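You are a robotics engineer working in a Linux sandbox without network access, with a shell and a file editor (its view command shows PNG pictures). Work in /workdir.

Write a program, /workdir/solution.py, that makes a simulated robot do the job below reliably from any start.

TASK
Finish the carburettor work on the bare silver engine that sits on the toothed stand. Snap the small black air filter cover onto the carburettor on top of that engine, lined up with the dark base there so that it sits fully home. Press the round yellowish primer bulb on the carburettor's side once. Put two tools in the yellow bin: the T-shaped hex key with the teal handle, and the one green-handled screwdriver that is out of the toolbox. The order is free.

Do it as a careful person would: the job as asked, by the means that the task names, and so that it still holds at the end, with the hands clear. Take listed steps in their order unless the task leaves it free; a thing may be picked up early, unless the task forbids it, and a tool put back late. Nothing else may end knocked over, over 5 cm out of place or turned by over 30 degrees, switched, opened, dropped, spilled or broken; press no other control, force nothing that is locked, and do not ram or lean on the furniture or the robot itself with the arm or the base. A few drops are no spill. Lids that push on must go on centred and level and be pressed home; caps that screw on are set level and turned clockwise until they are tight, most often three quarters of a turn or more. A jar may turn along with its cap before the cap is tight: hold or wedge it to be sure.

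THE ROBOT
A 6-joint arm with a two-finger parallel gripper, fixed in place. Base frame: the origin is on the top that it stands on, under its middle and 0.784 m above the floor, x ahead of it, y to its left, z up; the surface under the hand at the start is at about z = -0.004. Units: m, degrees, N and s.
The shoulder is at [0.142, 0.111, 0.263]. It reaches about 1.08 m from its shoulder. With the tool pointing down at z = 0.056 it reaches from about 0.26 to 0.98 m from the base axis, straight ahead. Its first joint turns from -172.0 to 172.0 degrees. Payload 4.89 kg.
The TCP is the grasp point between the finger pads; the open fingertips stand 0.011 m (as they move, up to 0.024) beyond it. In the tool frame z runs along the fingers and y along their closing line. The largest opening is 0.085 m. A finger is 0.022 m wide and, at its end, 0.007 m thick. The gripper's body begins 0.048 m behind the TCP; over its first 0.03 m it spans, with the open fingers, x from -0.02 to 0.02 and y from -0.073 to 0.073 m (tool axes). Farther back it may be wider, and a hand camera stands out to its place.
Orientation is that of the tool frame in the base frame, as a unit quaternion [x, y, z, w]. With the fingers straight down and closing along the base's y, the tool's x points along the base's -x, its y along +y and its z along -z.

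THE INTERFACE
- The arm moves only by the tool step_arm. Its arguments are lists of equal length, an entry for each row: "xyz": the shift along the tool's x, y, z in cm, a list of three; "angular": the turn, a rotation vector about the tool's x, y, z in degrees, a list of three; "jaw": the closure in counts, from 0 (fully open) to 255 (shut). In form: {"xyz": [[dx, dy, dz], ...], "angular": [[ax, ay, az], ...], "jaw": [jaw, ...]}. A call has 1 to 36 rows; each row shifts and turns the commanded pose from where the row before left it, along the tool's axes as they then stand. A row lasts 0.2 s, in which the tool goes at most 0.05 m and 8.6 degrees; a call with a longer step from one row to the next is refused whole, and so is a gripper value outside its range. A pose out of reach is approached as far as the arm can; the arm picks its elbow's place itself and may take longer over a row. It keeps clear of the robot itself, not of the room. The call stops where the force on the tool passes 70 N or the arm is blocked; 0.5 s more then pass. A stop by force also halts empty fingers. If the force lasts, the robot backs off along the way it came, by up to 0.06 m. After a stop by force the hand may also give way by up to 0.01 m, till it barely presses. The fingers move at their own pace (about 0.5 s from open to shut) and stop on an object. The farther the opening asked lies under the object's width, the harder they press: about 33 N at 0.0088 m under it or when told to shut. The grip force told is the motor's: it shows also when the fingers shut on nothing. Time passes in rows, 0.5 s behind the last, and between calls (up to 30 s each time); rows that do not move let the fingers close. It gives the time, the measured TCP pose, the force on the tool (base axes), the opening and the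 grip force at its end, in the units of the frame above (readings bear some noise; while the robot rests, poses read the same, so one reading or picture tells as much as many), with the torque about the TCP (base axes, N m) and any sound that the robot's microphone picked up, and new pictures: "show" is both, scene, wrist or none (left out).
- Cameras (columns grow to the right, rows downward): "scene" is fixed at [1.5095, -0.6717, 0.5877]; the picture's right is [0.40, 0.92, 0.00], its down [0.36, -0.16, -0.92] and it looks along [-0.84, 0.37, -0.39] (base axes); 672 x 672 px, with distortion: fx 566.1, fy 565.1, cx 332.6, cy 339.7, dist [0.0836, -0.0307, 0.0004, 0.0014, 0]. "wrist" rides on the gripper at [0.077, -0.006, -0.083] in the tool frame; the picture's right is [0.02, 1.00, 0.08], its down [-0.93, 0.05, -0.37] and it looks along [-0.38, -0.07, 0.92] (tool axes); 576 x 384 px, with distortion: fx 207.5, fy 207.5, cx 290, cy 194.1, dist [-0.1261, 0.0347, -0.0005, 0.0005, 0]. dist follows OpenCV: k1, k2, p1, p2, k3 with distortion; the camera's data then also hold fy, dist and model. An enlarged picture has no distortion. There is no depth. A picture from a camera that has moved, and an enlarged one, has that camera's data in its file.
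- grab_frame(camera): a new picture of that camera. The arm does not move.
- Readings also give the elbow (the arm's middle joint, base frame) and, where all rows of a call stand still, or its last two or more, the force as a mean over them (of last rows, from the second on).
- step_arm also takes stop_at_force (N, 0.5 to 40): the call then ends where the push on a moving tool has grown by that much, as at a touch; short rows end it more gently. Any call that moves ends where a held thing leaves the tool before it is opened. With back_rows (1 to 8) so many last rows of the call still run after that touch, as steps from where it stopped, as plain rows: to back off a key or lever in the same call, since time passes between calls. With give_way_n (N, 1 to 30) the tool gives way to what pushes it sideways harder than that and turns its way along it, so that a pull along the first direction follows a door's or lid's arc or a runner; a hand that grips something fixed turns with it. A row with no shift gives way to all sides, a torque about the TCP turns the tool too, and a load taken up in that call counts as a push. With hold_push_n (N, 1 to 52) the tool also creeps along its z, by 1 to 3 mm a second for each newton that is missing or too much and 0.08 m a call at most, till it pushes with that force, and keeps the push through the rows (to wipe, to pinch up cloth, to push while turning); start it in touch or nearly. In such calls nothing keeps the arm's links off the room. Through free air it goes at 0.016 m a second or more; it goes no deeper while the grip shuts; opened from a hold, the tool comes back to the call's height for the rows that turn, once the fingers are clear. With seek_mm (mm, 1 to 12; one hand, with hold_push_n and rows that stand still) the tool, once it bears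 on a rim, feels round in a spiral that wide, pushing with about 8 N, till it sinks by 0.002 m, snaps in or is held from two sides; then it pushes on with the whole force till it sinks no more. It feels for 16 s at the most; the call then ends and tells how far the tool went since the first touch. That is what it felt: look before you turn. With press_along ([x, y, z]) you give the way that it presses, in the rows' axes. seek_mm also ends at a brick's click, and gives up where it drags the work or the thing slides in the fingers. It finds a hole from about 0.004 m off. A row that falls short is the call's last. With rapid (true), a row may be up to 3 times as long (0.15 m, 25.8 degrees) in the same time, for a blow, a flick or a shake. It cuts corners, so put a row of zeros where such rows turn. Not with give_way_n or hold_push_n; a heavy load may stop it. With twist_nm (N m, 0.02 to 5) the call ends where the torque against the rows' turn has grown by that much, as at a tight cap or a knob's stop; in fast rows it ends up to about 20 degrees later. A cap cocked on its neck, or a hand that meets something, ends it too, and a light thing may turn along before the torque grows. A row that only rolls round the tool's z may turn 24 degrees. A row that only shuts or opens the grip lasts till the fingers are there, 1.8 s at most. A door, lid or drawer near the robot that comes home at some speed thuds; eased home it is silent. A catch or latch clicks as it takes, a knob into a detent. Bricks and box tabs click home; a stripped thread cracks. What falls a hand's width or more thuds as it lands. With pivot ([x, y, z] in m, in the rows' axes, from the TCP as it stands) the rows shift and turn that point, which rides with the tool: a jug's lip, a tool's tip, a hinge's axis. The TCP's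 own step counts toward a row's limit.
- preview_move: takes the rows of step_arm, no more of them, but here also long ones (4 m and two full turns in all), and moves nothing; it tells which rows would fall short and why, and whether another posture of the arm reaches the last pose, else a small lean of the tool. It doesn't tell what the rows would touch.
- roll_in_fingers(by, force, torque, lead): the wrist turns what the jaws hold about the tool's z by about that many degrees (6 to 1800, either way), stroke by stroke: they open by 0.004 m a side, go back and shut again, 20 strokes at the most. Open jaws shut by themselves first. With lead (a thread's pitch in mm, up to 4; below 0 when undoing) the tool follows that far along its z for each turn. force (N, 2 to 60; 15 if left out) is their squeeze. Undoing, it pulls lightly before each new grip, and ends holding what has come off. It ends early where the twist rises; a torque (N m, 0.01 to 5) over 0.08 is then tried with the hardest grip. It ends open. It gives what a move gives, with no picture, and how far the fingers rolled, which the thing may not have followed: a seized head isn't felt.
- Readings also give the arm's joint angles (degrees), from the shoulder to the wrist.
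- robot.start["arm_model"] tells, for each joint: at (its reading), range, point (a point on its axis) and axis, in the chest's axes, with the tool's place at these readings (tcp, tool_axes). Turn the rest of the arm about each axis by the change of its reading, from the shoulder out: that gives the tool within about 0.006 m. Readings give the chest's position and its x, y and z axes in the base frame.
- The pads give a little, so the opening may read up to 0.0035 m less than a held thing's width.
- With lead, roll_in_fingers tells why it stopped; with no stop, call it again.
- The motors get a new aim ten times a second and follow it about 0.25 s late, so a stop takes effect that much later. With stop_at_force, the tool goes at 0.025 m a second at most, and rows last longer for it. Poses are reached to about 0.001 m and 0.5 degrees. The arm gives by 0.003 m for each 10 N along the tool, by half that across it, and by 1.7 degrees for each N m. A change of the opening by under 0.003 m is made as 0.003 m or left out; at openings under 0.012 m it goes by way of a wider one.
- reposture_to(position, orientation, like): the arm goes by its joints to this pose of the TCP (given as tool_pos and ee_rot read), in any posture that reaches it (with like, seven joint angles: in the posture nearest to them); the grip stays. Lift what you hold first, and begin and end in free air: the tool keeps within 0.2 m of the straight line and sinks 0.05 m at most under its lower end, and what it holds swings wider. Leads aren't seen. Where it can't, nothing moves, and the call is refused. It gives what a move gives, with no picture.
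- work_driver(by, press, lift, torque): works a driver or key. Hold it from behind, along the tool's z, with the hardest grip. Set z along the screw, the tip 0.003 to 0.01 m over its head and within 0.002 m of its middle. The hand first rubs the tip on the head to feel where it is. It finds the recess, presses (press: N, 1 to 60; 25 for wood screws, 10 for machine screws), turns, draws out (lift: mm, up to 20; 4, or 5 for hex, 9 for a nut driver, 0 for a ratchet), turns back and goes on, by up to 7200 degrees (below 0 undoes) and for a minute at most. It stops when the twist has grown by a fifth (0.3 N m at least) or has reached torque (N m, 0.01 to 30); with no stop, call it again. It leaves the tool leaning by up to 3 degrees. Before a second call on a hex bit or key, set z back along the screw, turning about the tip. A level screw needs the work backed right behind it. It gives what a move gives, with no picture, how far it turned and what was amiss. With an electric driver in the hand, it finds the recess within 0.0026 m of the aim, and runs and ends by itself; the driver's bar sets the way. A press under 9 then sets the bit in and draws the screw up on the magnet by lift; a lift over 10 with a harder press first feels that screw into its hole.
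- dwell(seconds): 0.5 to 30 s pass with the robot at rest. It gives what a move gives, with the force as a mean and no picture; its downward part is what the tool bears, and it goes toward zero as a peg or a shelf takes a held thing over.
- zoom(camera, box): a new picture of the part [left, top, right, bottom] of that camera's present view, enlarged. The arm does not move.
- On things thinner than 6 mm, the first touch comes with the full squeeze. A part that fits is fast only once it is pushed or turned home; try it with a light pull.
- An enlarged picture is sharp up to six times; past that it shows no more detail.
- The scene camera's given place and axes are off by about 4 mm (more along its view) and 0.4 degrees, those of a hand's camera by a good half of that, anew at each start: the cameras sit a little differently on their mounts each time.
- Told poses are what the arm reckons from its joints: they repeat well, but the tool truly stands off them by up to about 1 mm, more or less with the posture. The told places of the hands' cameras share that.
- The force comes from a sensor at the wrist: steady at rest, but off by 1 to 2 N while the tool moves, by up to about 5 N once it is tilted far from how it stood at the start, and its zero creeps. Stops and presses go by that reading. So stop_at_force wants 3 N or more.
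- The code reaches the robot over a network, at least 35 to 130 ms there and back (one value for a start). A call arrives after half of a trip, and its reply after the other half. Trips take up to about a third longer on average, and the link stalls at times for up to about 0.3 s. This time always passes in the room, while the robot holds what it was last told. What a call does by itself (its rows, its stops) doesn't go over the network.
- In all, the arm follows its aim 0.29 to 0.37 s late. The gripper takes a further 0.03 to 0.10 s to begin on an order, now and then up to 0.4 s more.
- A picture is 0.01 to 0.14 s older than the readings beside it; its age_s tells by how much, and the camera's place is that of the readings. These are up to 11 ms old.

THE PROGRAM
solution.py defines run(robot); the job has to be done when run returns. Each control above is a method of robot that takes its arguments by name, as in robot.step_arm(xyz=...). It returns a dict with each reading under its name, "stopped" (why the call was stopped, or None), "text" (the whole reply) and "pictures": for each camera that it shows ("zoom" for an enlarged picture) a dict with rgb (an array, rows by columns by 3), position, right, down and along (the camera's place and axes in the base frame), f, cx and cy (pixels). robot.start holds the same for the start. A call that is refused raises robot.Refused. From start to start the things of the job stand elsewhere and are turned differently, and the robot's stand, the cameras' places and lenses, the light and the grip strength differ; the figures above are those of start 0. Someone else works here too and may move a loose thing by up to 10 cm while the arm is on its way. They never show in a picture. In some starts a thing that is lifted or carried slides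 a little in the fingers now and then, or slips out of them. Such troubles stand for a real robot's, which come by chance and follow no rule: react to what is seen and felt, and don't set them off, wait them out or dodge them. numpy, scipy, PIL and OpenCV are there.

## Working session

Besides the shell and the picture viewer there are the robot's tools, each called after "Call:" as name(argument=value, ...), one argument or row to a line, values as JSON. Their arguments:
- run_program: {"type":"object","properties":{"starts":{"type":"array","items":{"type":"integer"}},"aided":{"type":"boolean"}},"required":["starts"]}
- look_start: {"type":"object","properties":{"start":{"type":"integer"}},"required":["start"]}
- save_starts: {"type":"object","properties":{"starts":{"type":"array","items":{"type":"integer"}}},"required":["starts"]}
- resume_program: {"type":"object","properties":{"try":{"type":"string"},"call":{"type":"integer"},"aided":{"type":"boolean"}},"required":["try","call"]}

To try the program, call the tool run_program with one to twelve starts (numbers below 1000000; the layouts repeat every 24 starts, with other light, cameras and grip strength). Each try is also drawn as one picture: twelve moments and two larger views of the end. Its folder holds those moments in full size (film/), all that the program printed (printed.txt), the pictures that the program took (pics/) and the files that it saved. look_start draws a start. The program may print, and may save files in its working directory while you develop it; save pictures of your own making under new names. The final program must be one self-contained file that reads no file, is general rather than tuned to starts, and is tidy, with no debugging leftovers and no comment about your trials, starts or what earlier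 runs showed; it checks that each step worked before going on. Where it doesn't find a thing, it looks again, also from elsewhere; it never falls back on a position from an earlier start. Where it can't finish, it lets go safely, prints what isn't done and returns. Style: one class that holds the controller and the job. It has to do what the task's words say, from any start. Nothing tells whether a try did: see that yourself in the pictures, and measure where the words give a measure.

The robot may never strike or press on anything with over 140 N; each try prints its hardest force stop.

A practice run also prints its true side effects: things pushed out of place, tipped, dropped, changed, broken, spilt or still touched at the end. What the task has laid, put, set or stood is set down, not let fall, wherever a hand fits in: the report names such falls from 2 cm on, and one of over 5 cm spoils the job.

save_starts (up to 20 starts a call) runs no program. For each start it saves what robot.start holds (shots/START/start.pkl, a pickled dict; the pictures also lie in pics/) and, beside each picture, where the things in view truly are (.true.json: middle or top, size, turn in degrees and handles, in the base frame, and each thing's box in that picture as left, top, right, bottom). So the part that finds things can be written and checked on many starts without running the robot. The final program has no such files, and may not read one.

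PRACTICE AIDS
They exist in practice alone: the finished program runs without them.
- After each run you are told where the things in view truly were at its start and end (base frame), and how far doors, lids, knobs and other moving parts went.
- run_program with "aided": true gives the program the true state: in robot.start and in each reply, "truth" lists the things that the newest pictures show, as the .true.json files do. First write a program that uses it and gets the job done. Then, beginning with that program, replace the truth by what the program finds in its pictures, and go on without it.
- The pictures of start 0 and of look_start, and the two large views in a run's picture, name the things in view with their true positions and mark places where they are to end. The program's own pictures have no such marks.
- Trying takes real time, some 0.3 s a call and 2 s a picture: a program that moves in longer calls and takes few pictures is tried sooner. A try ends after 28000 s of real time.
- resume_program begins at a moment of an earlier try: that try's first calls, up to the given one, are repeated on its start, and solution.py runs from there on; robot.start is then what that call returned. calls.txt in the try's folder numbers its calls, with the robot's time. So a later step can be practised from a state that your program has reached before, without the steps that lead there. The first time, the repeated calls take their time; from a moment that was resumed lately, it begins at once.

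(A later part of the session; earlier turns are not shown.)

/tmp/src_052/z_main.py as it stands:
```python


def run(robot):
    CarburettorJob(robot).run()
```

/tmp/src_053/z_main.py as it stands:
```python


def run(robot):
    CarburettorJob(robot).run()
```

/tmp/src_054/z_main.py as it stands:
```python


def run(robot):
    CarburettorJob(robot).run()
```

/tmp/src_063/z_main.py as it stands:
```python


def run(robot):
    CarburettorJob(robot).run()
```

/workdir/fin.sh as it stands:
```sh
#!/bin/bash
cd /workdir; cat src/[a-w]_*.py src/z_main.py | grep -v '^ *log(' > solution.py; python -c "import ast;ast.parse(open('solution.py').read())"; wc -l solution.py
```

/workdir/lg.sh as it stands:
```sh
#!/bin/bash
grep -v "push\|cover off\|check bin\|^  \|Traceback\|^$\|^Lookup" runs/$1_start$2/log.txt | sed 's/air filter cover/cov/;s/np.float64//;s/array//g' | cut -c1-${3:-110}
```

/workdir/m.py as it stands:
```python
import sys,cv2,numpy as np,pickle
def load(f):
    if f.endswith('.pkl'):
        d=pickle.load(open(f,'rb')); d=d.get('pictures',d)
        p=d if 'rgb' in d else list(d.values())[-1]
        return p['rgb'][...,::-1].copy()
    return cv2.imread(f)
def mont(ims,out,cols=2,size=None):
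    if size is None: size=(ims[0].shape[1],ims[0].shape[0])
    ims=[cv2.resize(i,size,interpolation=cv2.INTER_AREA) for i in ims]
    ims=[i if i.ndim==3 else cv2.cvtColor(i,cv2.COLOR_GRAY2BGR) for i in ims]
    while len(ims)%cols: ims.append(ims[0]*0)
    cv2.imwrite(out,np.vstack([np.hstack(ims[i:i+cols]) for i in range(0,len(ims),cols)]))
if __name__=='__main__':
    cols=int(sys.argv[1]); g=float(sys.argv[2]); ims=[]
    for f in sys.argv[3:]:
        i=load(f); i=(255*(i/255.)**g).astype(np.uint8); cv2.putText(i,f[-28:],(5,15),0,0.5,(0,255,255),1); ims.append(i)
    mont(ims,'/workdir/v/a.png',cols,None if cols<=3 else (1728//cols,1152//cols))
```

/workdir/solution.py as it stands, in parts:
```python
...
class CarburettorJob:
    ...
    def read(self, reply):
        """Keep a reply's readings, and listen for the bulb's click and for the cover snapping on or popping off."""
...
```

```bash
cd /workdir && ./fin.sh; for s in 341 339 336 344; do echo $s; ./lg.sh 076 $s 90 | sed -n '/now upturned/,$p' | grep -v "plan\|gripped\|put down\|base" | head -24; done; python chk.py 076 | cut -c1-150
```

```text
1680 solution.py
341
[121] now upturned
[129] cov [ 0.4489 -0.6145 -0.0085  2.1091] 1.1545 1.4927
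[131] cov [ 0.4518 -0.6143 -0.0085  2.2078] 0.5205 1.4723
[158] cov [ 0.5841 -0.5616 -0.0085  5.4572] 1.0717 1.1739
[164] quarter 0.0608 [ 0.0007 -0.0002  0.0018] [-0.2   1.99  1.91]
[165] left on end
[178] cov [ 0.6228 -0.5311 -0.0085  2.3108] 1.1205 0.705
[180] cov [ 0.6224 -0.5316 -0.0085  2.3128] 1.0543 0.9551
339
[101] now upturned
[109] cov [ 0.6172 -0.0997 -0.0081  2.9586] 1.0483 1.4117
[111] cov [ 0.6218 -0.0973 -0.0081  2.9607] 0.5776 1.2663
[137] cov [ 0.4848 -0.4331 -0.0081  5.4971] 1.0079 1.2785
[143] quarter 0.0607 [-0.0001  0.0004  0.0015] [-0.29  0.47  1.04]
[144] left on end
[157] cov [ 0.523  -0.3978 -0.0081  2.3539] 1.1801 0.9877
[159] cov [ 0.523  -0.3984 -0.0081  2.3531] 1.0898 0.9557
336
[92] now upturned
[100] cov [ 0.831   0.0577 -0.0041  3.2717] 0.5355 1.3647
[102] cov [ 0.8319  0.0585 -0.0041  3.2746] 0.6014 1.4348
[128] cov [ 0.792  -0.229  -0.0041  5.9746] 1.1697 1.4956
[134] quarter 0.0608 [-0.0001  0.0001  0.0017] [1.43 2.05 0.45]
[135] left on end
[148] cov [ 0.808  -0.1806 -0.0041  2.8465] 1.2525 1.1286
[150] cov [ 0.8091 -0.1806 -0.0041  2.8519] 1.211 0.8238
344
[82] now upturned
[90] cov [ 0.7516  0.1544 -0.0094  5.3955] 1.1787 1.0426
[92] cov [ 0.7523  0.1525 -0.0094  5.3903] 1.2495 0.9051
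[102] !! Trying again: the cov slipped out of the fingers.
[107] askew [ 0.6436 -0.1101  0.2756  1.6789] [  1.2327 -28.5219   0.    ] 0.6315
[112] cov [ 0.7976  0.019  -0.0094  5.9353] 0.7445 0.9322
[112] cov [ 0.7554  0.0394 -0.0094  2.7096] 0.1802 0.1981
[112] cov [ 0.6647  0.0836 -0.0094  2.7438] 0.1073 0.173
[117] cov [ 0.8005  0.0127 -0.0094  5.9298] 0.6596 1.1535
[119] cov [ 0.7997  0.0183 -0.0094  5.9409] 0.5885 1.458
[127] !! Trying again: the cov slipped out of the fingers.
[133] askew [ 0.6359 -0.1135  0.2745  1.5276] [16.8271 -5.0155  0.    ] 0.6259
[138] cov [ 0.7184 -0.3648 -0.0094  0.7016] 0.4333 0.5214
[138] cov [ 0.6893 -0.4174 -0.0094  0.9423] 0.2853 0.378
[138] cov [ 0.6567 -0.4073 -0.0094  4.1209] 0.3954 0.3735
[143] cov [ 0.8566 -0.575  -0.0094  1.1337] 0.2076 0.3902
[143] cov [ 0.7953 -0.6285 -0.0094  3.9538] 0.2721 0.4184
[143] cov [ 0.8971 -0.6013 -0.0094  1.3587] 0.2432 0.3041
[157] cov [ 0.7413 -0.2165 -0.0094  0.7954] 1.2804 1.099
[159] cov [ 0.7408 -0.2175 -0.0094  0.7949] 1.1068 0.7482
076_start336 174 {'key': [-557, 297, 8], 'drv': [-238, -248, 8]} 168:snap | F21 ['81:stopped in row 7: the force ']
076_start339 185 {'key': [-178, -614, 9], 'drv': [-93, -286, 8]} 179:snap | F21 ['73:stopped in row 15: the force', '88:stopped in row 9: the force ',
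076_start341 204 {'key': [-231, 405, 9], 'drv': [-241, -19, 8]} 62:thud 199:snap | F20 ['62:stopped in row 30: the held ', '108:stopped in row 8: the 
      [62] !! Trying again: the air filter cover slipped out of the fingers.
      [72] !! Trying again: the air filter cover seems to have been moved.
076_start344 184 {'key': [452, -378, 9], 'drv': [214, -178, 9]} 102:thud 127:thud 178:snap | F21 ['55:stopped in row 16: the force', '61:stopped in ro
      [55] !! Trying again: the fingers met something over the air filter cover.
      [61] !! Trying again: the fingers met something over the air filter cover.
      [102] !! Trying again: the air filter cover slipped out of the fingers.
      [127] !! Trying again: the air filter cover slipped out of the fingers.
```

```bash
cd /workdir && ./fin.sh; wc -l solution.py; awk 'length>120' solution.py | head; grep -n "log(" solution.py | head; python -m pyflakes solution.py 2>/dev/null | head; python -c "import ast;ast.parse(open('solution.py').read())"; grep -n -i -E "start [0-9]|trial|run [0-9]|debug|TODO|open\(" solution.py | head -20
```

```text
1680 solution.py
1680 solution.py
213:    tone = cv2.GaussianBlur(np.log(rgb + np.float32(20)), (0, 0), grain)
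322:        misfit = np.hypot(*(np.log(np.sqrt(12 * abs(spread[::-1]) + 1e-9) / kind.patch[:2]) * [1.5, 1]))
```

Call:
run_program(
  starts=[348,349,350,351,352,353,354,355,356,357,358,359],
)

```text
start 348: the program ran to its end; ended at 296 s after 158 calls; force stops 0; side effects: none; picture: runs/077_start348/film.png
truly, at the start (base frame, m): carburettor middle [0.849, -0.231, 0.261], turned -78.0 degrees; primer bulb middle [0.87, -0.268, 0.258], slid to -0.0 (shut 0.0, open 0.006); four millimetre tee hex key middle [0.757, -0.697, 0.0], turned 76.0 degrees; parts bin middle [0.306, -0.284, 0.052], turned 124.0 degrees; short green screwdriver middle [0.696, -0.485, 0.0], turned 132.0 degrees
truly, at the end (base frame, m): carburettor middle [0.848, -0.23, 0.261], turned -78.0 degrees; primer bulb middle [0.869, -0.266, 0.258], slid to -0.0 (shut 0.0, open 0.006); four millimetre tee hex key middle [0.306, -0.251, 0.004], turned -166.0 degrees; parts bin middle [0.306, -0.284, 0.052], turned 124.0 degrees; air filter cover middle [0.843, -0.226, 0.295], turned 102.0 degrees; choke lever middle [0.811, -0.235, 0.27], turned to 0.0 degrees (shut 0.0, open 40.0); intake block middle [0.864, -0.236, 0.233], turned -77.0 degrees; starter cup middle [0.826, -0.236, 0.194], turned to -0.0 degrees (shut 0.0, open 360.0); bare engine middle [0.841, -0.231, 0.197], turned -77.0 degrees; stop switch wire middle [0.855, -0.13, 0.204]; sprocket engine stand middle [0.852, -0.241, 0.062], turned -43.0 degrees
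truly, parts that move: primer bulb slides from 0 (shut) to 6 (open) mm: -0 at the start, -0 to 6 on the way, -0 at the end; choke lever turns from 0 (shut) to 40 (open) degrees: 0 at the start, 0 to 0 on the way, 0 at the end; starter cup turns from 0 (shut) to 360 (open) degrees: 0 at the start, 0 to 0 on the way, -0 at the end; throttle lever turns from 0 (shut) to 60 (open) degrees: -0 at the start, -0 to -0 on the way, -0 at the end

start 349: the program ran to its end; ended at 430 s after 219 calls; force stops 0; side effects: none; picture: runs/077_start349/film.png
truly, at the start (base frame, m): carburettor middle [0.863, 0.365, 0.264], turned -37.0 degrees; primer bulb middle [0.903, 0.35, 0.261], slid to -0.0 (shut 0.0, open 0.006); four millimetre tee hex key middle [1.064, -0.073, 0.003], turned 80.0 degrees; parts bin middle [0.515, -0.047, 0.06], turned -99.0 degrees; short green screwdriver middle [0.737, -0.056, 0.003], turned 37.0 degrees; tin lid middle [0.352, 0.528, 0.09], turned 13.0 degrees; wire brush middle [0.357, 0.561, 0.076], turned 171.0 degrees; sealant tube middle [0.336, 0.549, 0.068], turned -2.0 degrees; glue tube middle [0.397, 0.547, 0.068], turned -168.0 degrees; spark plug socket middle [0.363, 0.579, 0.075], turned 171.0 degrees; teal screwdriver middle [0.335, 0.601, 0.072], turned -156.0 degrees
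truly, at the end (base frame, m): carburettor middle [0.863, 0.367, 0.264], turned -39.0 degrees; primer bulb middle [0.902, 0.351, 0.261], slid to -0.0 (shut 0.0, open 0.006); parts bin middle [0.515, -0.047, 0.06], turned -99.0 degrees; air filter cover middle [0.857, 0.366, 0.298], turned 142.0 degrees; choke lever middle [0.837, 0.34, 0.273], turned to 0.0 degrees (shut 0.0, open 40.0); right carburettor screw middle [0.891, 0.375, 0.261], turned -38.0 degrees; throttle lever middle [0.9, 0.384, 0.261], turned to -0.0 degrees (shut 0.0, open 60.0); intake block middle [0.878, 0.37, 0.236], turned -38.0 degrees; starter cup middle [0.848, 0.345, 0.197], turned to -0.0 degrees (shut 0.0, open 360.0); bare engine middle [0.856, 0.359, 0.2], turned -37.0 degrees; stop switch wire middle [0.803, 0.445, 0.207]; spark plug middle [0.925, 0.421, 0.185], turned -37.0 degrees; sprocket engine stand middle [0.871, 0.36, 0.065], turned -2.0 degrees
truly, parts that move: primer bulb slides from 0 (shut) to 6 (open) mm: -0 at the start, -0 to 5.6 on the way, -0 at the end; choke lever turns from 0 (shut) to 40 (open) degrees: 0 at the start, 0 to 0 on the way, 0 at the end; throttle lever turns from 0 (shut) to 60 (open) degrees: -0 at the start, -0 to -0 on the way, -0 at the end; starter cup turns from 0 (shut) to 360 (open) degrees: 0 at the start, 0 to 0 on the way, -0 at the end; red pliers handle turns from 0 (shut) to 32 (open) degrees: 0 at the start, 0 to 0 on the way, 0 at the end

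start 350: the program ran to its end; ended at 319 s after 157 calls; force stops 0; side effects: none; picture: runs/077_start350/film.png
truly, at the start (base frame, m): carburettor middle [0.491, -0.226, 0.26], turned 58.0 degrees; primer bulb middle [0.502, -0.185, 0.257], slid to -0.0 (shut 0.0, open 0.006); four millimetre tee hex key middle [0.674, -0.015, -0.001], turned 54.0 degrees; parts bin middle [0.788, -0.42, 0.051], turned 39.0 degrees; short green screwdriver middle [0.828, -0.158, -0.001], turned 9.0 degrees; throttle lever middle [0.47, -0.191, 0.257], turned to -0.0 degrees (shut 0.0, open 60.0); right carburettor screw middle [0.479, -0.198, 0.257], turned 58.0 degrees; left carburettor screw middle [0.491, -0.225, 0.257], turned 58.0 degrees; intake block middle [0.485, -0.211, 0.232], turned 58.0 degrees; choke lever middle [0.521, -0.248, 0.269], turned to 0.0 degrees (shut 0.0, open 40.0); spark plug middle [0.429, -0.168, 0.181], turned 58.0 degrees; bare engine middle [0.497, -0.232, 0.196], turned 58.0 degrees; starter cup middle [0.512, -0.238, 0.193], turned to 0.0 degrees (shut 0.0, open 360.0); stop switch wire middle [0.417, -0.293, 0.203]; sprocket engine stand middle [0.495, -0.217, 0.061], turned 93.0 degrees; ignition lead middle [0.586, 0.192, 0.122]
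truly, at the end (base frame, m): carburettor middle [0.49, -0.226, 0.26], turned 57.0 degrees; primer bulb middle [0.501, -0.186, 0.257], slid to -0.0 (shut 0.0, open 0.006); four millimetre tee hex key middle [0.788, -0.419, 0.003], turned 109.0 degrees; parts bin middle [0.788, -0.42, 0.051], turned 39.0 degrees; short green screwdriver middle [0.747, -0.411, 0.003], turned -71.0 degrees; air filter cover middle [0.491, -0.233, 0.294], turned -123.0 degrees; choke lever middle [0.52, -0.249, 0.269], turned to 0.0 degrees (shut 0.0, open 40.0); throttle lever middle [0.469, -0.191, 0.257], turned to -0.0 degrees (shut 0.0, open 60.0); intake block middle [0.485, -0.212, 0.232], turned 58.0 degrees; starter cup middle [0.512, -0.238, 0.193], turned to 0.0 degrees (shut 0.0, open 360.0); bare engine middle [0.497, -0.232, 0.196], turned 58.0 degrees; stop switch wire middle [0.417, -0.293, 0.203]; spark plug middle [0.429, -0.169, 0.181], turned 58.0 degrees; sprocket engine stand middle [0.495, -0.217, 0.061], turned 93.0 degrees
truly, parts that move: primer bulb slides from 0 (shut) to 6 (open) mm: -0 at the start, -0 to 6 on the way, -0 at the end; throttle lever turns from 0 (shut) to 60 (open) degrees: -0 at the start, -0 to -0 on the way, -0 at the end; choke lever turns from 0 (shut) to 40 (open) degrees: 0 at the start, 0 to 0 on the way, 0 at the end; starter cup turns from 0 (shut) to 360 (open) degrees: 0 at the start, 0 to 0 on the way, 0 at the end

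start 351: the program ran to its end; ended at 330 s after 177 calls; force stops 0; side effects: none; picture: runs/077_start351/film.png
truly, at the start (base frame, m): carburettor middle [0.883, -0.198, 0.268], turned -74.0 degrees; primer bulb middle [0.907, -0.233, 0.265], slid to -0.0 (shut 0.0, open 0.006); four millimetre tee hex key middle [0.812, -0.657, 0.008], turned 77.0 degrees; parts bin middle [0.395, -0.303, 0.061], turned -128.0 degrees; short green screwdriver middle [0.673, -0.484, 0.007], turned 142.0 degrees; tin lid middle [0.57, 0.237, 0.094], turned -24.0 degrees; wire brush middle [0.594, 0.26, 0.08], turned 134.0 degrees; sealant tube middle [0.57, 0.264, 0.072], turned -38.0 degrees; glue tube middle [0.617, 0.226, 0.072], turned 155.0 degrees; spark plug socket middle [0.609, 0.271, 0.079], turned 134.0 degrees; cleaning brush middle [0.498, 0.303, 0.05], turned 26.0 degrees; teal screwdriver middle [0.6, 0.305, 0.076], turned 168.0 degrees; knitted cap middle [0.296, 0.383, 0.115]
truly, at the end (base frame, m): carburettor middle [0.884, -0.197, 0.268], turned -74.0 degrees; primer bulb middle [0.907, -0.232, 0.265], slid to -0.0 (shut 0.0, open 0.006); parts bin middle [0.395, -0.303, 0.061], turned -128.0 degrees; air filter cover middle [0.879, -0.194, 0.303], turned 105.0 degrees; choke lever middle [0.848, -0.204, 0.278], turned to 0.0 degrees (shut 0.0, open 40.0); intake block middle [0.898, -0.203, 0.24], turned -73.0 degrees; starter cup middle [0.86, -0.205, 0.201], turned to -0.0 degrees (shut 0.0, open 360.0); bare engine middle [0.875, -0.198, 0.204], turned -74.0 degrees; stop switch wire middle [0.883, -0.098, 0.211]; sprocket engine stand middle [0.887, -0.207, 0.069], turned -39.0 degrees
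truly, parts that move: primer bulb slides from 0 (shut) to 6 (open) mm: -0 at the start, -0 to 6 on the way, -0 at the end; choke lever turns from 0 (shut) to 40 (open) degrees: 0 at the start, 0 to 0 on the way, 0 at the end; starter cup turns from 0 (shut) to 360 (open) degrees: 0 at the start, 0 to 0 on the way, -0 at the end; red pliers handle turns from 0 (shut) to 32 (open) degrees: 0 at the start, 0 to 0 on the way, 0 at the end; throttle lever turns from 0 (shut) to 60 (open) degrees: -0 at the start, -0 to -0 on the way, -0 at the end
Trying again: the air filter cover slipped out of the fingers.

start 352: the program ran to its end; ended at 290 s after 156 calls; force stops 0; side effects: none; picture: runs/077_start352/film.png
truly, at the start (base frame, m): carburettor middle [0.427, -0.193, 0.263], turned 55.0 degrees; primer bulb middle [0.44, -0.152, 0.26], slid to -0.0 (shut 0.0, open 0.006); four millimetre tee hex key middle [0.468, 0.133, 0.003], turned 107.0 degrees; parts bin middle [0.674, -0.38, 0.053], turned -156.0 degrees; short green screwdriver middle [0.657, 0.003, 0.002], turned -57.0 degrees; right carburettor screw middle [0.417, -0.164, 0.26], turned 55.0 degrees; throttle lever middle [0.408, -0.156, 0.26], turned to -0.0 degrees (shut 0.0, open 60.0); left carburettor screw middle [0.427, -0.192, 0.26], turned 55.0 degrees; choke lever middle [0.456, -0.217, 0.272], turned to 0.0 degrees (shut 0.0, open 40.0); intake block middle [0.422, -0.178, 0.235], turned 55.0 degrees; spark plug middle [0.369, -0.132, 0.184], turned 55.0 degrees; starter cup middle [0.448, -0.206, 0.196], turned to 0.0 degrees (shut 0.0, open 360.0); bare engine middle [0.433, -0.199, 0.199], turned 55.0 degrees; stop switch wire middle [0.349, -0.256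, 0.206]; ignition lead middle [0.544, 0.219, 0.125]; spark plug boot middle [0.576, 0.248, 0.147], turned 110.0 degrees
truly, at the end (base frame, m): carburettor middle [0.427, -0.194, 0.263], turned 56.0 degrees; primer bulb middle [0.44, -0.153, 0.26], slid to -0.0 (shut 0.0, open 0.006); four millimetre tee hex key middle [0.665, -0.393, 0.006], turned -96.0 degrees; parts bin middle [0.674, -0.38, 0.053], turned -156.0 degrees; short green screwdriver middle [0.714, -0.403, 0.006], turned 84.0 degrees; air filter cover middle [0.428, -0.2, 0.297], turned -126.0 degrees; choke lever middle [0.456, -0.217, 0.272], turned to 0.0 degrees (shut 0.0, open 40.0); throttle lever middle [0.407, -0.158, 0.26], turned to -0.0 degrees (shut 0.0, open 60.0); intake block middle [0.422, -0.178, 0.235], turned 55.0 degrees; starter cup middle [0.447, -0.206, 0.196], turned to 0.0 degrees (shut 0.0, open 360.0); bare engine middle [0.433, -0.199, 0.199], turned 55.0 degrees; stop switch wire middle [0.349, -0.256, 0.206]; spark plug middle [0.368, -0.133, 0.184], turned 55.0 degrees; sprocket engine stand middle [0.432, -0.184, 0.064], turned 90.0 degrees
truly, parts that move: primer bulb slides from 0 (shut) to 6 (open) mm: -0 at the start, -0 to 6 on the way, -0 at the end; throttle lever turns from 0 (shut) to 60 (open) degrees: -0 at the start, -0 to -0 on the way, -0 at the end; choke lever turns from 0 (shut) to 40 (open) degrees: 0 at the start, 0 to 0 on the way, 0 at the end; starter cup turns from 0 (shut) to 360 (open) degrees: 0 at the start, 0 to 0 on the way, 0 at the end; teal pliers handle turns from 0 (shut) to 32 (open) degrees: -0 at the start, -0 to -0 on the way, -0 at the end

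start 353: the program ran to its end; ended at 312 s after 177 calls; force stops 0; side effects: none; picture: runs/077_start353/film.png
truly, at the start (base frame, m): carburettor middle [0.853, -0.359, 0.267], turned -82.0 degrees; primer bulb middle [0.87, -0.398, 0.264], slid to -0.0 (shut 0.0, open 0.006); four millimetre tee hex key middle [0.787, -0.715, 0.006], turned -70.0 degrees; parts bin middle [0.344, -0.193, 0.06], turned 152.0 degrees; short green screwdriver middle [0.539, -0.562, 0.006], turned -159.0 degrees; choke lever middle [0.816, -0.361, 0.276], turned to 0.0 degrees (shut 0.0, open 40.0); left carburettor screw middle [0.853, -0.359, 0.264], turned -82.0 degrees; starter cup middle [0.828, -0.363, 0.199], turned to 0.0 degrees (shut 0.0, open 360.0); stop switch wire middle [0.867, -0.26, 0.209]; right carburettor screw middle [0.879, -0.373, 0.264], turned -82.0 degrees; intake block middle [0.866, -0.367, 0.239], turned -82.0 degrees; bare engine middle [0.844, -0.359, 0.203], turned -82.0 degrees; throttle lever middle [0.892, -0.372, 0.264], turned to -0.0 degrees (shut 0.0, open 60.0)
truly, at the end (base frame, m): carburettor middle [0.853, -0.358, 0.267], turned -82.0 degrees; primer bulb middle [0.871, -0.397, 0.264], slid to -0.0 (shut 0.0, open 0.006); parts bin middle [0.344, -0.193, 0.06], turned 152.0 degrees; air filter cover middle [0.848, -0.354, 0.301], turned 95.0 degrees; choke lever middle [0.816, -0.36, 0.276], turned to 0.0 degrees (shut 0.0, open 40.0); throttle lever middle [0.892, -0.371, 0.264], turned to -0.0 degrees (shut 0.0, open 60.0); intake block middle [0.867, -0.366, 0.239], turned -82.0 degrees; starter cup middle [0.829, -0.363, 0.199], turned to -0.0 degrees (shut 0.0, open 360.0); bare engine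 middle [0.844, -0.358, 0.203], turned -82.0 degrees; stop switch wire middle [0.866, -0.26, 0.209]; spark plug middle [0.937, -0.363, 0.187], turned -82.0 degrees; sprocket engine stand middle [0.855, -0.369, 0.068], turned -47.0 degrees
truly, parts that move: primer bulb slides from 0 (shut) to 6 (open) mm: -0 at the start, -0 to 6 on the way, -0 at the end; choke lever turns from 0 (shut) to 40 (open) degrees: 0 at the start, 0 to 0 on the way, 0 at the end; starter cup turns from 0 (shut) to 360 (open) degrees: 0 at the start, 0 to 0 on the way, -0 at the end; throttle lever turns from 0 (shut) to 60 (open) degrees: -0 at the start, -0 to -0 on the way, -0 at the end

start 354: the program ran to its end; ended at 366 s after 178 calls; force stops 0; side effects: none; picture: runs/077_start354/film.png
truly, at the start (base frame, m): carburettor middle [0.35, -0.81, 0.262], turned -130.0 degrees; primer bulb middle [0.334, -0.85, 0.258], slid to -0.0 (shut 0.0, open 0.006); four millimetre tee hex key middle [0.033, -1.108, 0.001], turned -108.0 degrees; parts bin middle [0.099, -0.329, 0.05], turned 83.0 degrees; short green screwdriver middle [0.144, -0.731, 0.001], turned -143.0 degrees
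truly, at the end (base frame, m): carburettor middle [0.35, -0.809, 0.262], turned -130.0 degrees; primer bulb middle [0.334, -0.848, 0.258], slid to -0.0 (shut 0.0, open 0.006); four millimetre tee hex key middle [0.124, -0.348, 0.005], turned -158.0 degrees; parts bin middle [0.099, -0.329, 0.05], turned 83.0 degrees; air filter cover middle [0.349, -0.803, 0.296], turned 50.0 degrees; choke lever middle [0.324, -0.783, 0.271], turned to 0.0 degrees (shut 0.0, open 40.0); intake block middle [0.354, -0.825, 0.233], turned -130.0 degrees; starter cup middle [0.331, -0.795, 0.194], turned to -0.0 degrees (shut 0.0, open 360.0); bare engine middle [0.344, -0.803, 0.197], turned -130.0 degrees; stop switch wire middle [0.433, -0.754, 0.204]; sprocket engine stand middle [0.344, -0.819, 0.062], turned -95.0 degrees
truly, parts that move: primer bulb slides from 0 (shut) to 6 (open) mm: -0 at the start, -0 to 6 on the way, -0 at the end; choke lever turns from 0 (shut) to 40 (open) degrees: 0 at the start, 0 to 0 on the way, 0 at the end; starter cup turns from 0 (shut) to 360 (open) degrees: 0 at the start, 0 to 0 on the way, -0 at the end; throttle lever turns from 0 (shut) to 60 (open) degrees: -0 at the start, -0 to -0 on the way, -0 at the end; teal pliers handle turns from 0 (shut) to 32 (open) degrees: -0 at the start, -0 to -0 on the way, -0 at the end; red pliers handle turns from 0 (shut) to 32 (open) degrees: 0 at the start, 0 to 0 on the way, 0 at the end

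start 355: the program ran to its end; ended at 374 s after 161 calls; force stops 0; side effects: none; picture: runs/077_start355/film.png
truly, at the start (base frame, m): carburettor middle [0.842, -0.295, 0.266], turned -82.0 degrees; primer bulb middle [0.859, -0.334, 0.262], slid to -0.0 (shut 0.0, open 0.006); four millimetre tee hex key middle [0.73, -0.694, 0.005], turned 80.0 degrees; parts bin middle [0.314, -0.307, 0.06], turned -91.0 degrees; short green screwdriver middle [0.512, -0.565, 0.005], turned 88.0 degrees
truly, at the end (base frame, m): carburettor middle [0.843, -0.294, 0.266], turned -84.0 degrees; primer bulb middle [0.86, -0.333, 0.262], slid to -0.0 (shut 0.0, open 0.006); parts bin middle [0.314, -0.305, 0.06], turned -91.0 degrees; air filter cover middle [0.838, -0.29, 0.3], turned 97.0 degrees; choke lever middle [0.806, -0.295, 0.275], turned to 0.0 degrees (shut 0.0, open 40.0); intake block middle [0.856, -0.302, 0.237], turned -83.0 degrees; starter cup middle [0.817, -0.299, 0.198], turned to -0.0 degrees (shut 0.0, open 360.0); bare engine middle [0.833, -0.294, 0.201], turned -82.0 degrees; stop switch wire middle [0.855, -0.196, 0.208]; sprocket engine stand middle [0.844, -0.305, 0.066], turned -47.0 degrees
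truly, parts that move: primer bulb slides from 0 (shut) to 6 (open) mm: -0 at the start, -0 to 6 on the way, -0 at the end; choke lever turns from 0 (shut) to 40 (open) degrees: 0 at the start, 0 to 0 on the way, 0 at the end; starter cup turns from 0 (shut) to 360 (open) degrees: -0 at the start, -0 to -0 on the way, -0 at the end; throttle lever turns from 0 (shut) to 60 (open) degrees: -0 at the start, -0 to -0 on the way, -0 at the end

start 356: the program ran to its end; ended at 328 s after 186 calls; force stops 0; side effects: none; picture: runs/077_start356/film.png
truly, at the start (base frame, m): carburettor middle [0.851, -0.231, 0.269], turned -75.0 degrees; primer bulb middle [0.874, -0.267, 0.266], slid to -0.0 (shut 0.0, open 0.006); four millimetre tee hex key middle [0.717, -0.617, 0.009], turned -44.0 degrees; parts bin middle [0.467, -0.394, 0.061], turned -68.0 degrees; short green screwdriver middle [0.71, -0.3, 0.008], turned -58.0 degrees; tin lid middle [0.542, 0.207, 0.095], turned -25.0 degrees; wire brush middle [0.566, 0.23, 0.081], turned 134.0 degrees; sealant tube middle [0.541, 0.234, 0.073], turned -39.0 degrees; spark plug socket middle [0.581, 0.241, 0.08], turned 134.0 degrees; teal screwdriver middle [0.572, 0.275, 0.077], turned 167.0 degrees; cleaning brush middle [0.47, 0.272, 0.051], turned 24.0 degrees; nine millimetre combination spanner middle [0.617, 0.281, 0.07], turned -117.0 degrees; dark wooden block middle [0.556, 0.257, 0.038], turned -15.0 degrees
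truly, at the end (base frame, m): carburettor middle [0.851, -0.23, 0.269], turned -75.0 degrees; primer bulb middle [0.873, -0.266, 0.266], slid to -0.0 (shut 0.0, open 0.006); parts bin middle [0.467, -0.394, 0.061], turned -68.0 degrees; air filter cover middle [0.846, -0.226, 0.303], turned 105.0 degrees; choke lever middle [0.814, -0.236, 0.278], turned to 0.0 degrees (shut 0.0, open 40.0); right carburettor screw middle [0.879, -0.24, 0.266], turned -74.0 degrees; throttle lever middle [0.891, -0.238, 0.266], turned to -0.0 degrees (shut 0.0, open 60.0); intake block middle [0.865, -0.236, 0.241], turned -74.0 degrees; starter cup middle [0.827, -0.238, 0.202], turned to -0.0 degrees (shut 0.0, open 360.0); bare engine middle [0.842, -0.231, 0.205], turned -74.0 degrees; stop switch wire middle [0.851, -0.13, 0.212]; spark plug middle [0.935, -0.224, 0.19], turned -74.0 degrees; sprocket engine stand middle [0.854, -0.24, 0.07], turned -40.0 degrees
truly, parts that move: primer bulb slides from 0 (shut) to 6 (open) mm: -0 at the start, -0 to 6 on the way, -0 at the end; choke lever turns from 0 (shut) to 40 (open) degrees: 0 at the start, 0 to 0 on the way, 0 at the end; throttle lever turns from 0 (shut) to 60 (open) degrees: -0 at the start, -0 to -0 on the way, -0 at the end; starter cup turns from 0 (shut) to 360 (open) degrees: 0 at the start, 0 to 0 on the way, -0 at the end; teal pliers handle turns from 0 (shut) to 32 (open) degrees: -0 at the start, -0 to -0 on the way, -0 at the end; red pliers handle turns from 0 (shut) to 32 (open) degrees: 0 at the start, 0 to 0 on the way, 0 at the end
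Trying again: the air filter cover slipped out of the fingers.

start 357: the program ran to its end; ended at 451 s after 238 calls; force stops 0; side effects: none; picture: runs/077_start357/film.png
truly, at the start (base frame, m): carburettor middle [0.478, -0.271, 0.269], turned 48.0 degrees; primer bulb middle [0.496, -0.233, 0.266], slid to -0.0 (shut 0.0, open 0.006); four millimetre tee hex key middle [0.768, -0.031, 0.009], turned 171.0 degrees; parts bin middle [0.749, -0.719, 0.063], turned -54.0 degrees; short green screwdriver middle [0.678, -0.344, 0.008], turned -139.0 degrees; choke lever middle [0.504, -0.298, 0.278], turned to 0.0 degrees (shut 0.0, open 40.0); left carburettor screw middle [0.478, -0.271, 0.266], turned 48.0 degrees; right carburettor screw middle [0.471, -0.242, 0.266], turned 48.0 degrees; throttle lever middle [0.463, -0.233, 0.266], turned to -0.0 degrees (shut 0.0, open 60.0); stop switch wire middle [0.394, -0.325, 0.212]; intake block middle [0.475, -0.256, 0.241], turned 48.0 degrees; starter cup middle [0.497, -0.287, 0.202], turned to 0.0 degrees (shut 0.0, open 360.0); bare engine middle [0.483, -0.278, 0.205], turned 48.0 degrees; spark plug middle [0.427, -0.205, 0.19], turned 48.0 degrees; sprocket engine stand middle [0.484, -0.263, 0.07], turned 83.0 degrees; air filter cover middle [0.312, -0.397, 0.013], turned 84.0 degrees
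truly, at the end (base frame, m): carburettor middle [0.477, -0.272, 0.269], turned 48.0 degrees; primer bulb middle [0.495, -0.234, 0.266], slid to -0.0 (shut 0.0, open 0.006); four millimetre tee hex key middle [0.798, -0.638, 0.013], turned 64.0 degrees; parts bin middle [0.797, -0.655, 0.063], turned -55.0 degrees; air filter cover middle [0.477, -0.279, 0.303], turned -132.0 degrees; choke lever middle [0.502, -0.3, 0.278], turned to 0.0 degrees (shut 0.0, open 40.0); right carburettor screw middle [0.471, -0.243, 0.266], turned 48.0 degrees; throttle lever middle [0.462, -0.234, 0.266], turned to -0.0 degrees (shut 0.0, open 60.0); intake block middle [0.474, -0.257, 0.241], turned 48.0 degrees; starter cup middle [0.497, -0.287, 0.202], turned to 0.0 degrees (shut 0.0, open 360.0); bare engine middle [0.483, -0.278, 0.205], turned 49.0 degrees; stop switch wire middle [0.394, -0.326, 0.212]; spark plug middle [0.426, -0.205, 0.19], turned 49.0 degrees; sprocket engine stand middle [0.484, -0.263, 0.07], turned 83.0 degrees
truly, parts that move: primer bulb slides from 0 (shut) to 6 (open) mm: -0 at the start, -0 to 6 on the way, -0 at the end; choke lever turns from 0 (shut) to 40 (open) degrees: 0 at the start, 0 to 0 on the way, 0 at the end; throttle lever turns from 0 (shut) to 60 (open) degrees: -0 at the start, -0 to -0 on the way, -0 at the end; starter cup turns from 0 (shut) to 360 (open) degrees: 0 at the start, 0 to 0 on the way, 0 at the end; red pliers handle turns from 0 (shut) to 32 (open) degrees: 0 at the start, 0 to 0 on the way, 0 at the end
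Trying again: the fingers met something over the yellow bin.
Trying again: the yellow bin seems to have been moved.

start 358: the program ran to its end; ended at 401 s after 222 calls; force stops 0; side effects: none; picture: runs/077_start358/film.png
truly, at the start (base frame, m): carburettor middle [0.482, -0.22, 0.268], turned 54.0 degrees; primer bulb middle [0.496, -0.18, 0.264], slid to -0.0 (shut 0.0, open 0.006); four millimetre tee hex key middle [0.739, 0.027, 0.007], turned -10.0 degrees; parts bin middle [0.846, -0.695, 0.065], turned -57.0 degrees; short green screwdriver middle [0.877, -0.215, 0.006], turned -24.0 degrees; stop switch wire middle [0.403, -0.283, 0.21]; choke lever middle [0.51, -0.245, 0.277], turned to 0.0 degrees (shut 0.0, open 40.0); right carburettor screw middle [0.472, -0.192, 0.264], turned 54.0 degrees; throttle lever middle [0.463, -0.184, 0.264], turned to -0.0 degrees (shut 0.0, open 60.0); intake block middle [0.477, -0.206, 0.239], turned 54.0 degrees; bare engine middle [0.488, -0.227, 0.203], turned 54.0 degrees; starter cup middle [0.502, -0.235, 0.2], turned to -0.0 degrees (shut 0.0, open 360.0); spark plug middle [0.424, -0.159, 0.188], turned 54.0 degrees; red engine cover screw middle [0.175, -0.556, 0.133], turned 31.0 degrees; spark plug boot middle [0.141, -0.591, 0.159], turned 31.0 degrees; engine cover middle [0.182, -0.554, 0.101], turned 31.0 degrees
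truly, at the end (base frame, m): carburettor middle [0.481, -0.221, 0.268], turned 54.0 degrees; primer bulb middle [0.495, -0.181, 0.264], slid to -0.0 (shut 0.0, open 0.006); parts bin middle [0.831, -0.708, 0.065], turned -63.0 degrees; air filter cover middle [0.482, -0.227, 0.302], turned -126.0 degrees; choke lever middle [0.509, -0.245, 0.277], turned to 0.0 degrees (shut 0.0, open 40.0); throttle lever middle [0.462, -0.185, 0.264], turned to -0.0 degrees (shut 0.0, open 60.0); intake block middle [0.477, -0.206, 0.239], turned 54.0 degrees; starter cup middle [0.502, -0.234, 0.2], turned to 0.0 degrees (shut 0.0, open 360.0); bare engine middle [0.488, -0.227, 0.203], turned 54.0 degrees; stop switch wire middle [0.403, -0.283, 0.21]; spark plug middle [0.424, -0.16, 0.188], turned 54.0 degrees; sprocket engine stand middle [0.487, -0.212, 0.068], turned 89.0 degrees
truly, parts that move: primer bulb slides from 0 (shut) to 6 (open) mm: -0 at the start, -0 to 6 on the way, -0 at the end; choke lever turns from 0 (shut) to 40 (open) degrees: 0 at the start, 0 to 0 on the way, 0 at the end; throttle lever turns from 0 (shut) to 60 (open) degrees: -0 at the start, -0 to -0 on the way, -0 at the end; starter cup turns from 0 (shut) to 360 (open) degrees: -0 at the start, -0 to -0 on the way, 0 at the end; red pliers handle turns from 0 (shut) to 32 (open) degrees: 0 at the start, 0 to 0 on the way, 0 at the end; teal pliers handle turns from 0 (shut) to 32 (open) degrees: -0 at the start, -0 to -0 on the way, -0 at the end

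start 359: the program ran to its end; ended at 490 s after 239 calls; force stops 0; side effects: none; picture: runs/077_start359/film.png
truly, at the start (base frame, m): carburettor middle [0.111, -0.767, 0.268], turned 94.0 degrees; primer bulb middle [0.095, -0.728, 0.264], slid to -0.0 (shut 0.0, open 0.006); four millimetre tee hex key middle [0.188, -0.262, 0.007], turned 65.0 degrees; parts bin middle [0.647, -0.835, 0.066], turned 89.0 degrees; short green screwdriver middle [0.379, -0.488, 0.007], turned 89.0 degrees
truly, at the end (base frame, m): carburettor middle [0.109, -0.769, 0.268], turned 94.0 degrees; primer bulb middle [0.094, -0.729, 0.264], slid to -0.0 (shut 0.0, open 0.006); parts bin middle [0.643, -0.836, 0.066], turned 88.0 degrees; air filter cover middle [0.114, -0.773, 0.302], turned -86.0 degrees; choke lever middle [0.146, -0.77, 0.277], turned to 0.0 degrees (shut 0.0, open 40.0); throttle lever middle [0.071, -0.753, 0.264], turned to -0.0 degrees (shut 0.0, open 60.0); intake block middle [0.097, -0.76, 0.239], turned 95.0 degrees; starter cup middle [0.134, -0.765, 0.2], turned to -0.0 degrees (shut 0.0, open 360.0); bare engine middle [0.119, -0.769, 0.204], turned 95.0 degrees; stop switch wire middle [0.091, -0.866, 0.21]; spark plug middle [0.026, -0.759, 0.188], turned 95.0 degrees; sprocket engine stand middle [0.109, -0.757, 0.068], turned 129.0 degrees; oily cotton rag middle [0.238, -0.582, 0.013]
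truly, parts that move: primer bulb slides from 0 (shut) to 6 (open) mm: -0 at the start, -0 to 6 on the way, -0 at the end; choke lever turns from 0 (shut) to 40 (open) degrees: 0 at the start, 0 to 0 on the way, 0 at the end; throttle lever turns from 0 (shut) to 60 (open) degrees: -0 at the start, -0 to -0 on the way, -0 at the end; starter cup turns from 0 (shut) to 360 (open) degrees: 0 at the start, 0 to 0 on the way, -0 at the end
```

```bash
cd /workdir && cat binpic.py; python binpic.py 077 348:0.306:-0.284 349:0.515:-0.047 351:0.395:-0.303 353:0.344:-0.193 354:0.099:-0.329 355:0.314:-0.305 356:0.467:-0.394 357:0.797:-0.655 358:0.831:-0.708 359:0.643:-0.836; for s in 348 349 350 351 352 353 354 355 356 357 358 359; do echo "== $s"; cat runs/077_start$s/printed.txt; done
```

```text
import sys,json,glob,cv2,numpy as np
from m import mont
# usage: binpic.py RUN start:x:y ...   last picture that looks steeply into the bin, cropped to it
run=sys.argv[1]; ims=[]
for a in sys.argv[2:]:
    s,x,y=a.split(':'); P=np.array([float(x),float(y),0.01]); pick=None
    for pat,steep in (('zoom',0.75),('wrist',0.75),('wrist',1.1)):
      for f in sorted(glob.glob(f'runs/{run}_start{s}/pics/*_{pat}.json')):
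        j=json.load(open(f))
        d=P-np.array(j['position']); z=d@j['along']
        if z<=0 or np.hypot(*d[:2])>steep*abs(d[2]): continue
        f_=j['f']; im=cv2.imread(f[:-4]+'png'); u=j['cx']+f_*(d@j['right'])/z; v=j['cy']+f_*(d@j['down'])/z
        h,w=im.shape[:2]
        if .2*w<u<.8*w and .15*h<v<(.85 if pat=='zoom' else .6)*h: pick=(f,im,u,v,f_/z)
      if pick: break
    if not pick: print('none',s); continue
    f,im,u,v,k=pick; r=int(0.16*k); im=cv2.copyMakeBorder(im,r,r,r,r,cv2.BORDER_CONSTANT)[int(v):int(v)+2*r,int(u):int(u)+2*r]; im=cv2.resize(im,(400,400),interpolation=cv2.INTER_CUBIC); cv2.putText(im,f'{s} {f.split("/")[-1][:-5]}',(5,20),0,0.7,(255,0,255),2); ims.append(im)
mont(ims,'v/a.png',4 if len(ims)>6 else min(3,len(ims)))
== 348
== 349
== 350
== 351
Trying again: the air filter cover slipped out of the fingers.
== 352
== 353
== 354
== 355
== 356
Trying again: the air filter cover slipped out of the fingers.
== 357
Trying again: the fingers met something over the yellow bin.
Trying again: the yellow bin seems to have been moved.
== 358
== 359
```

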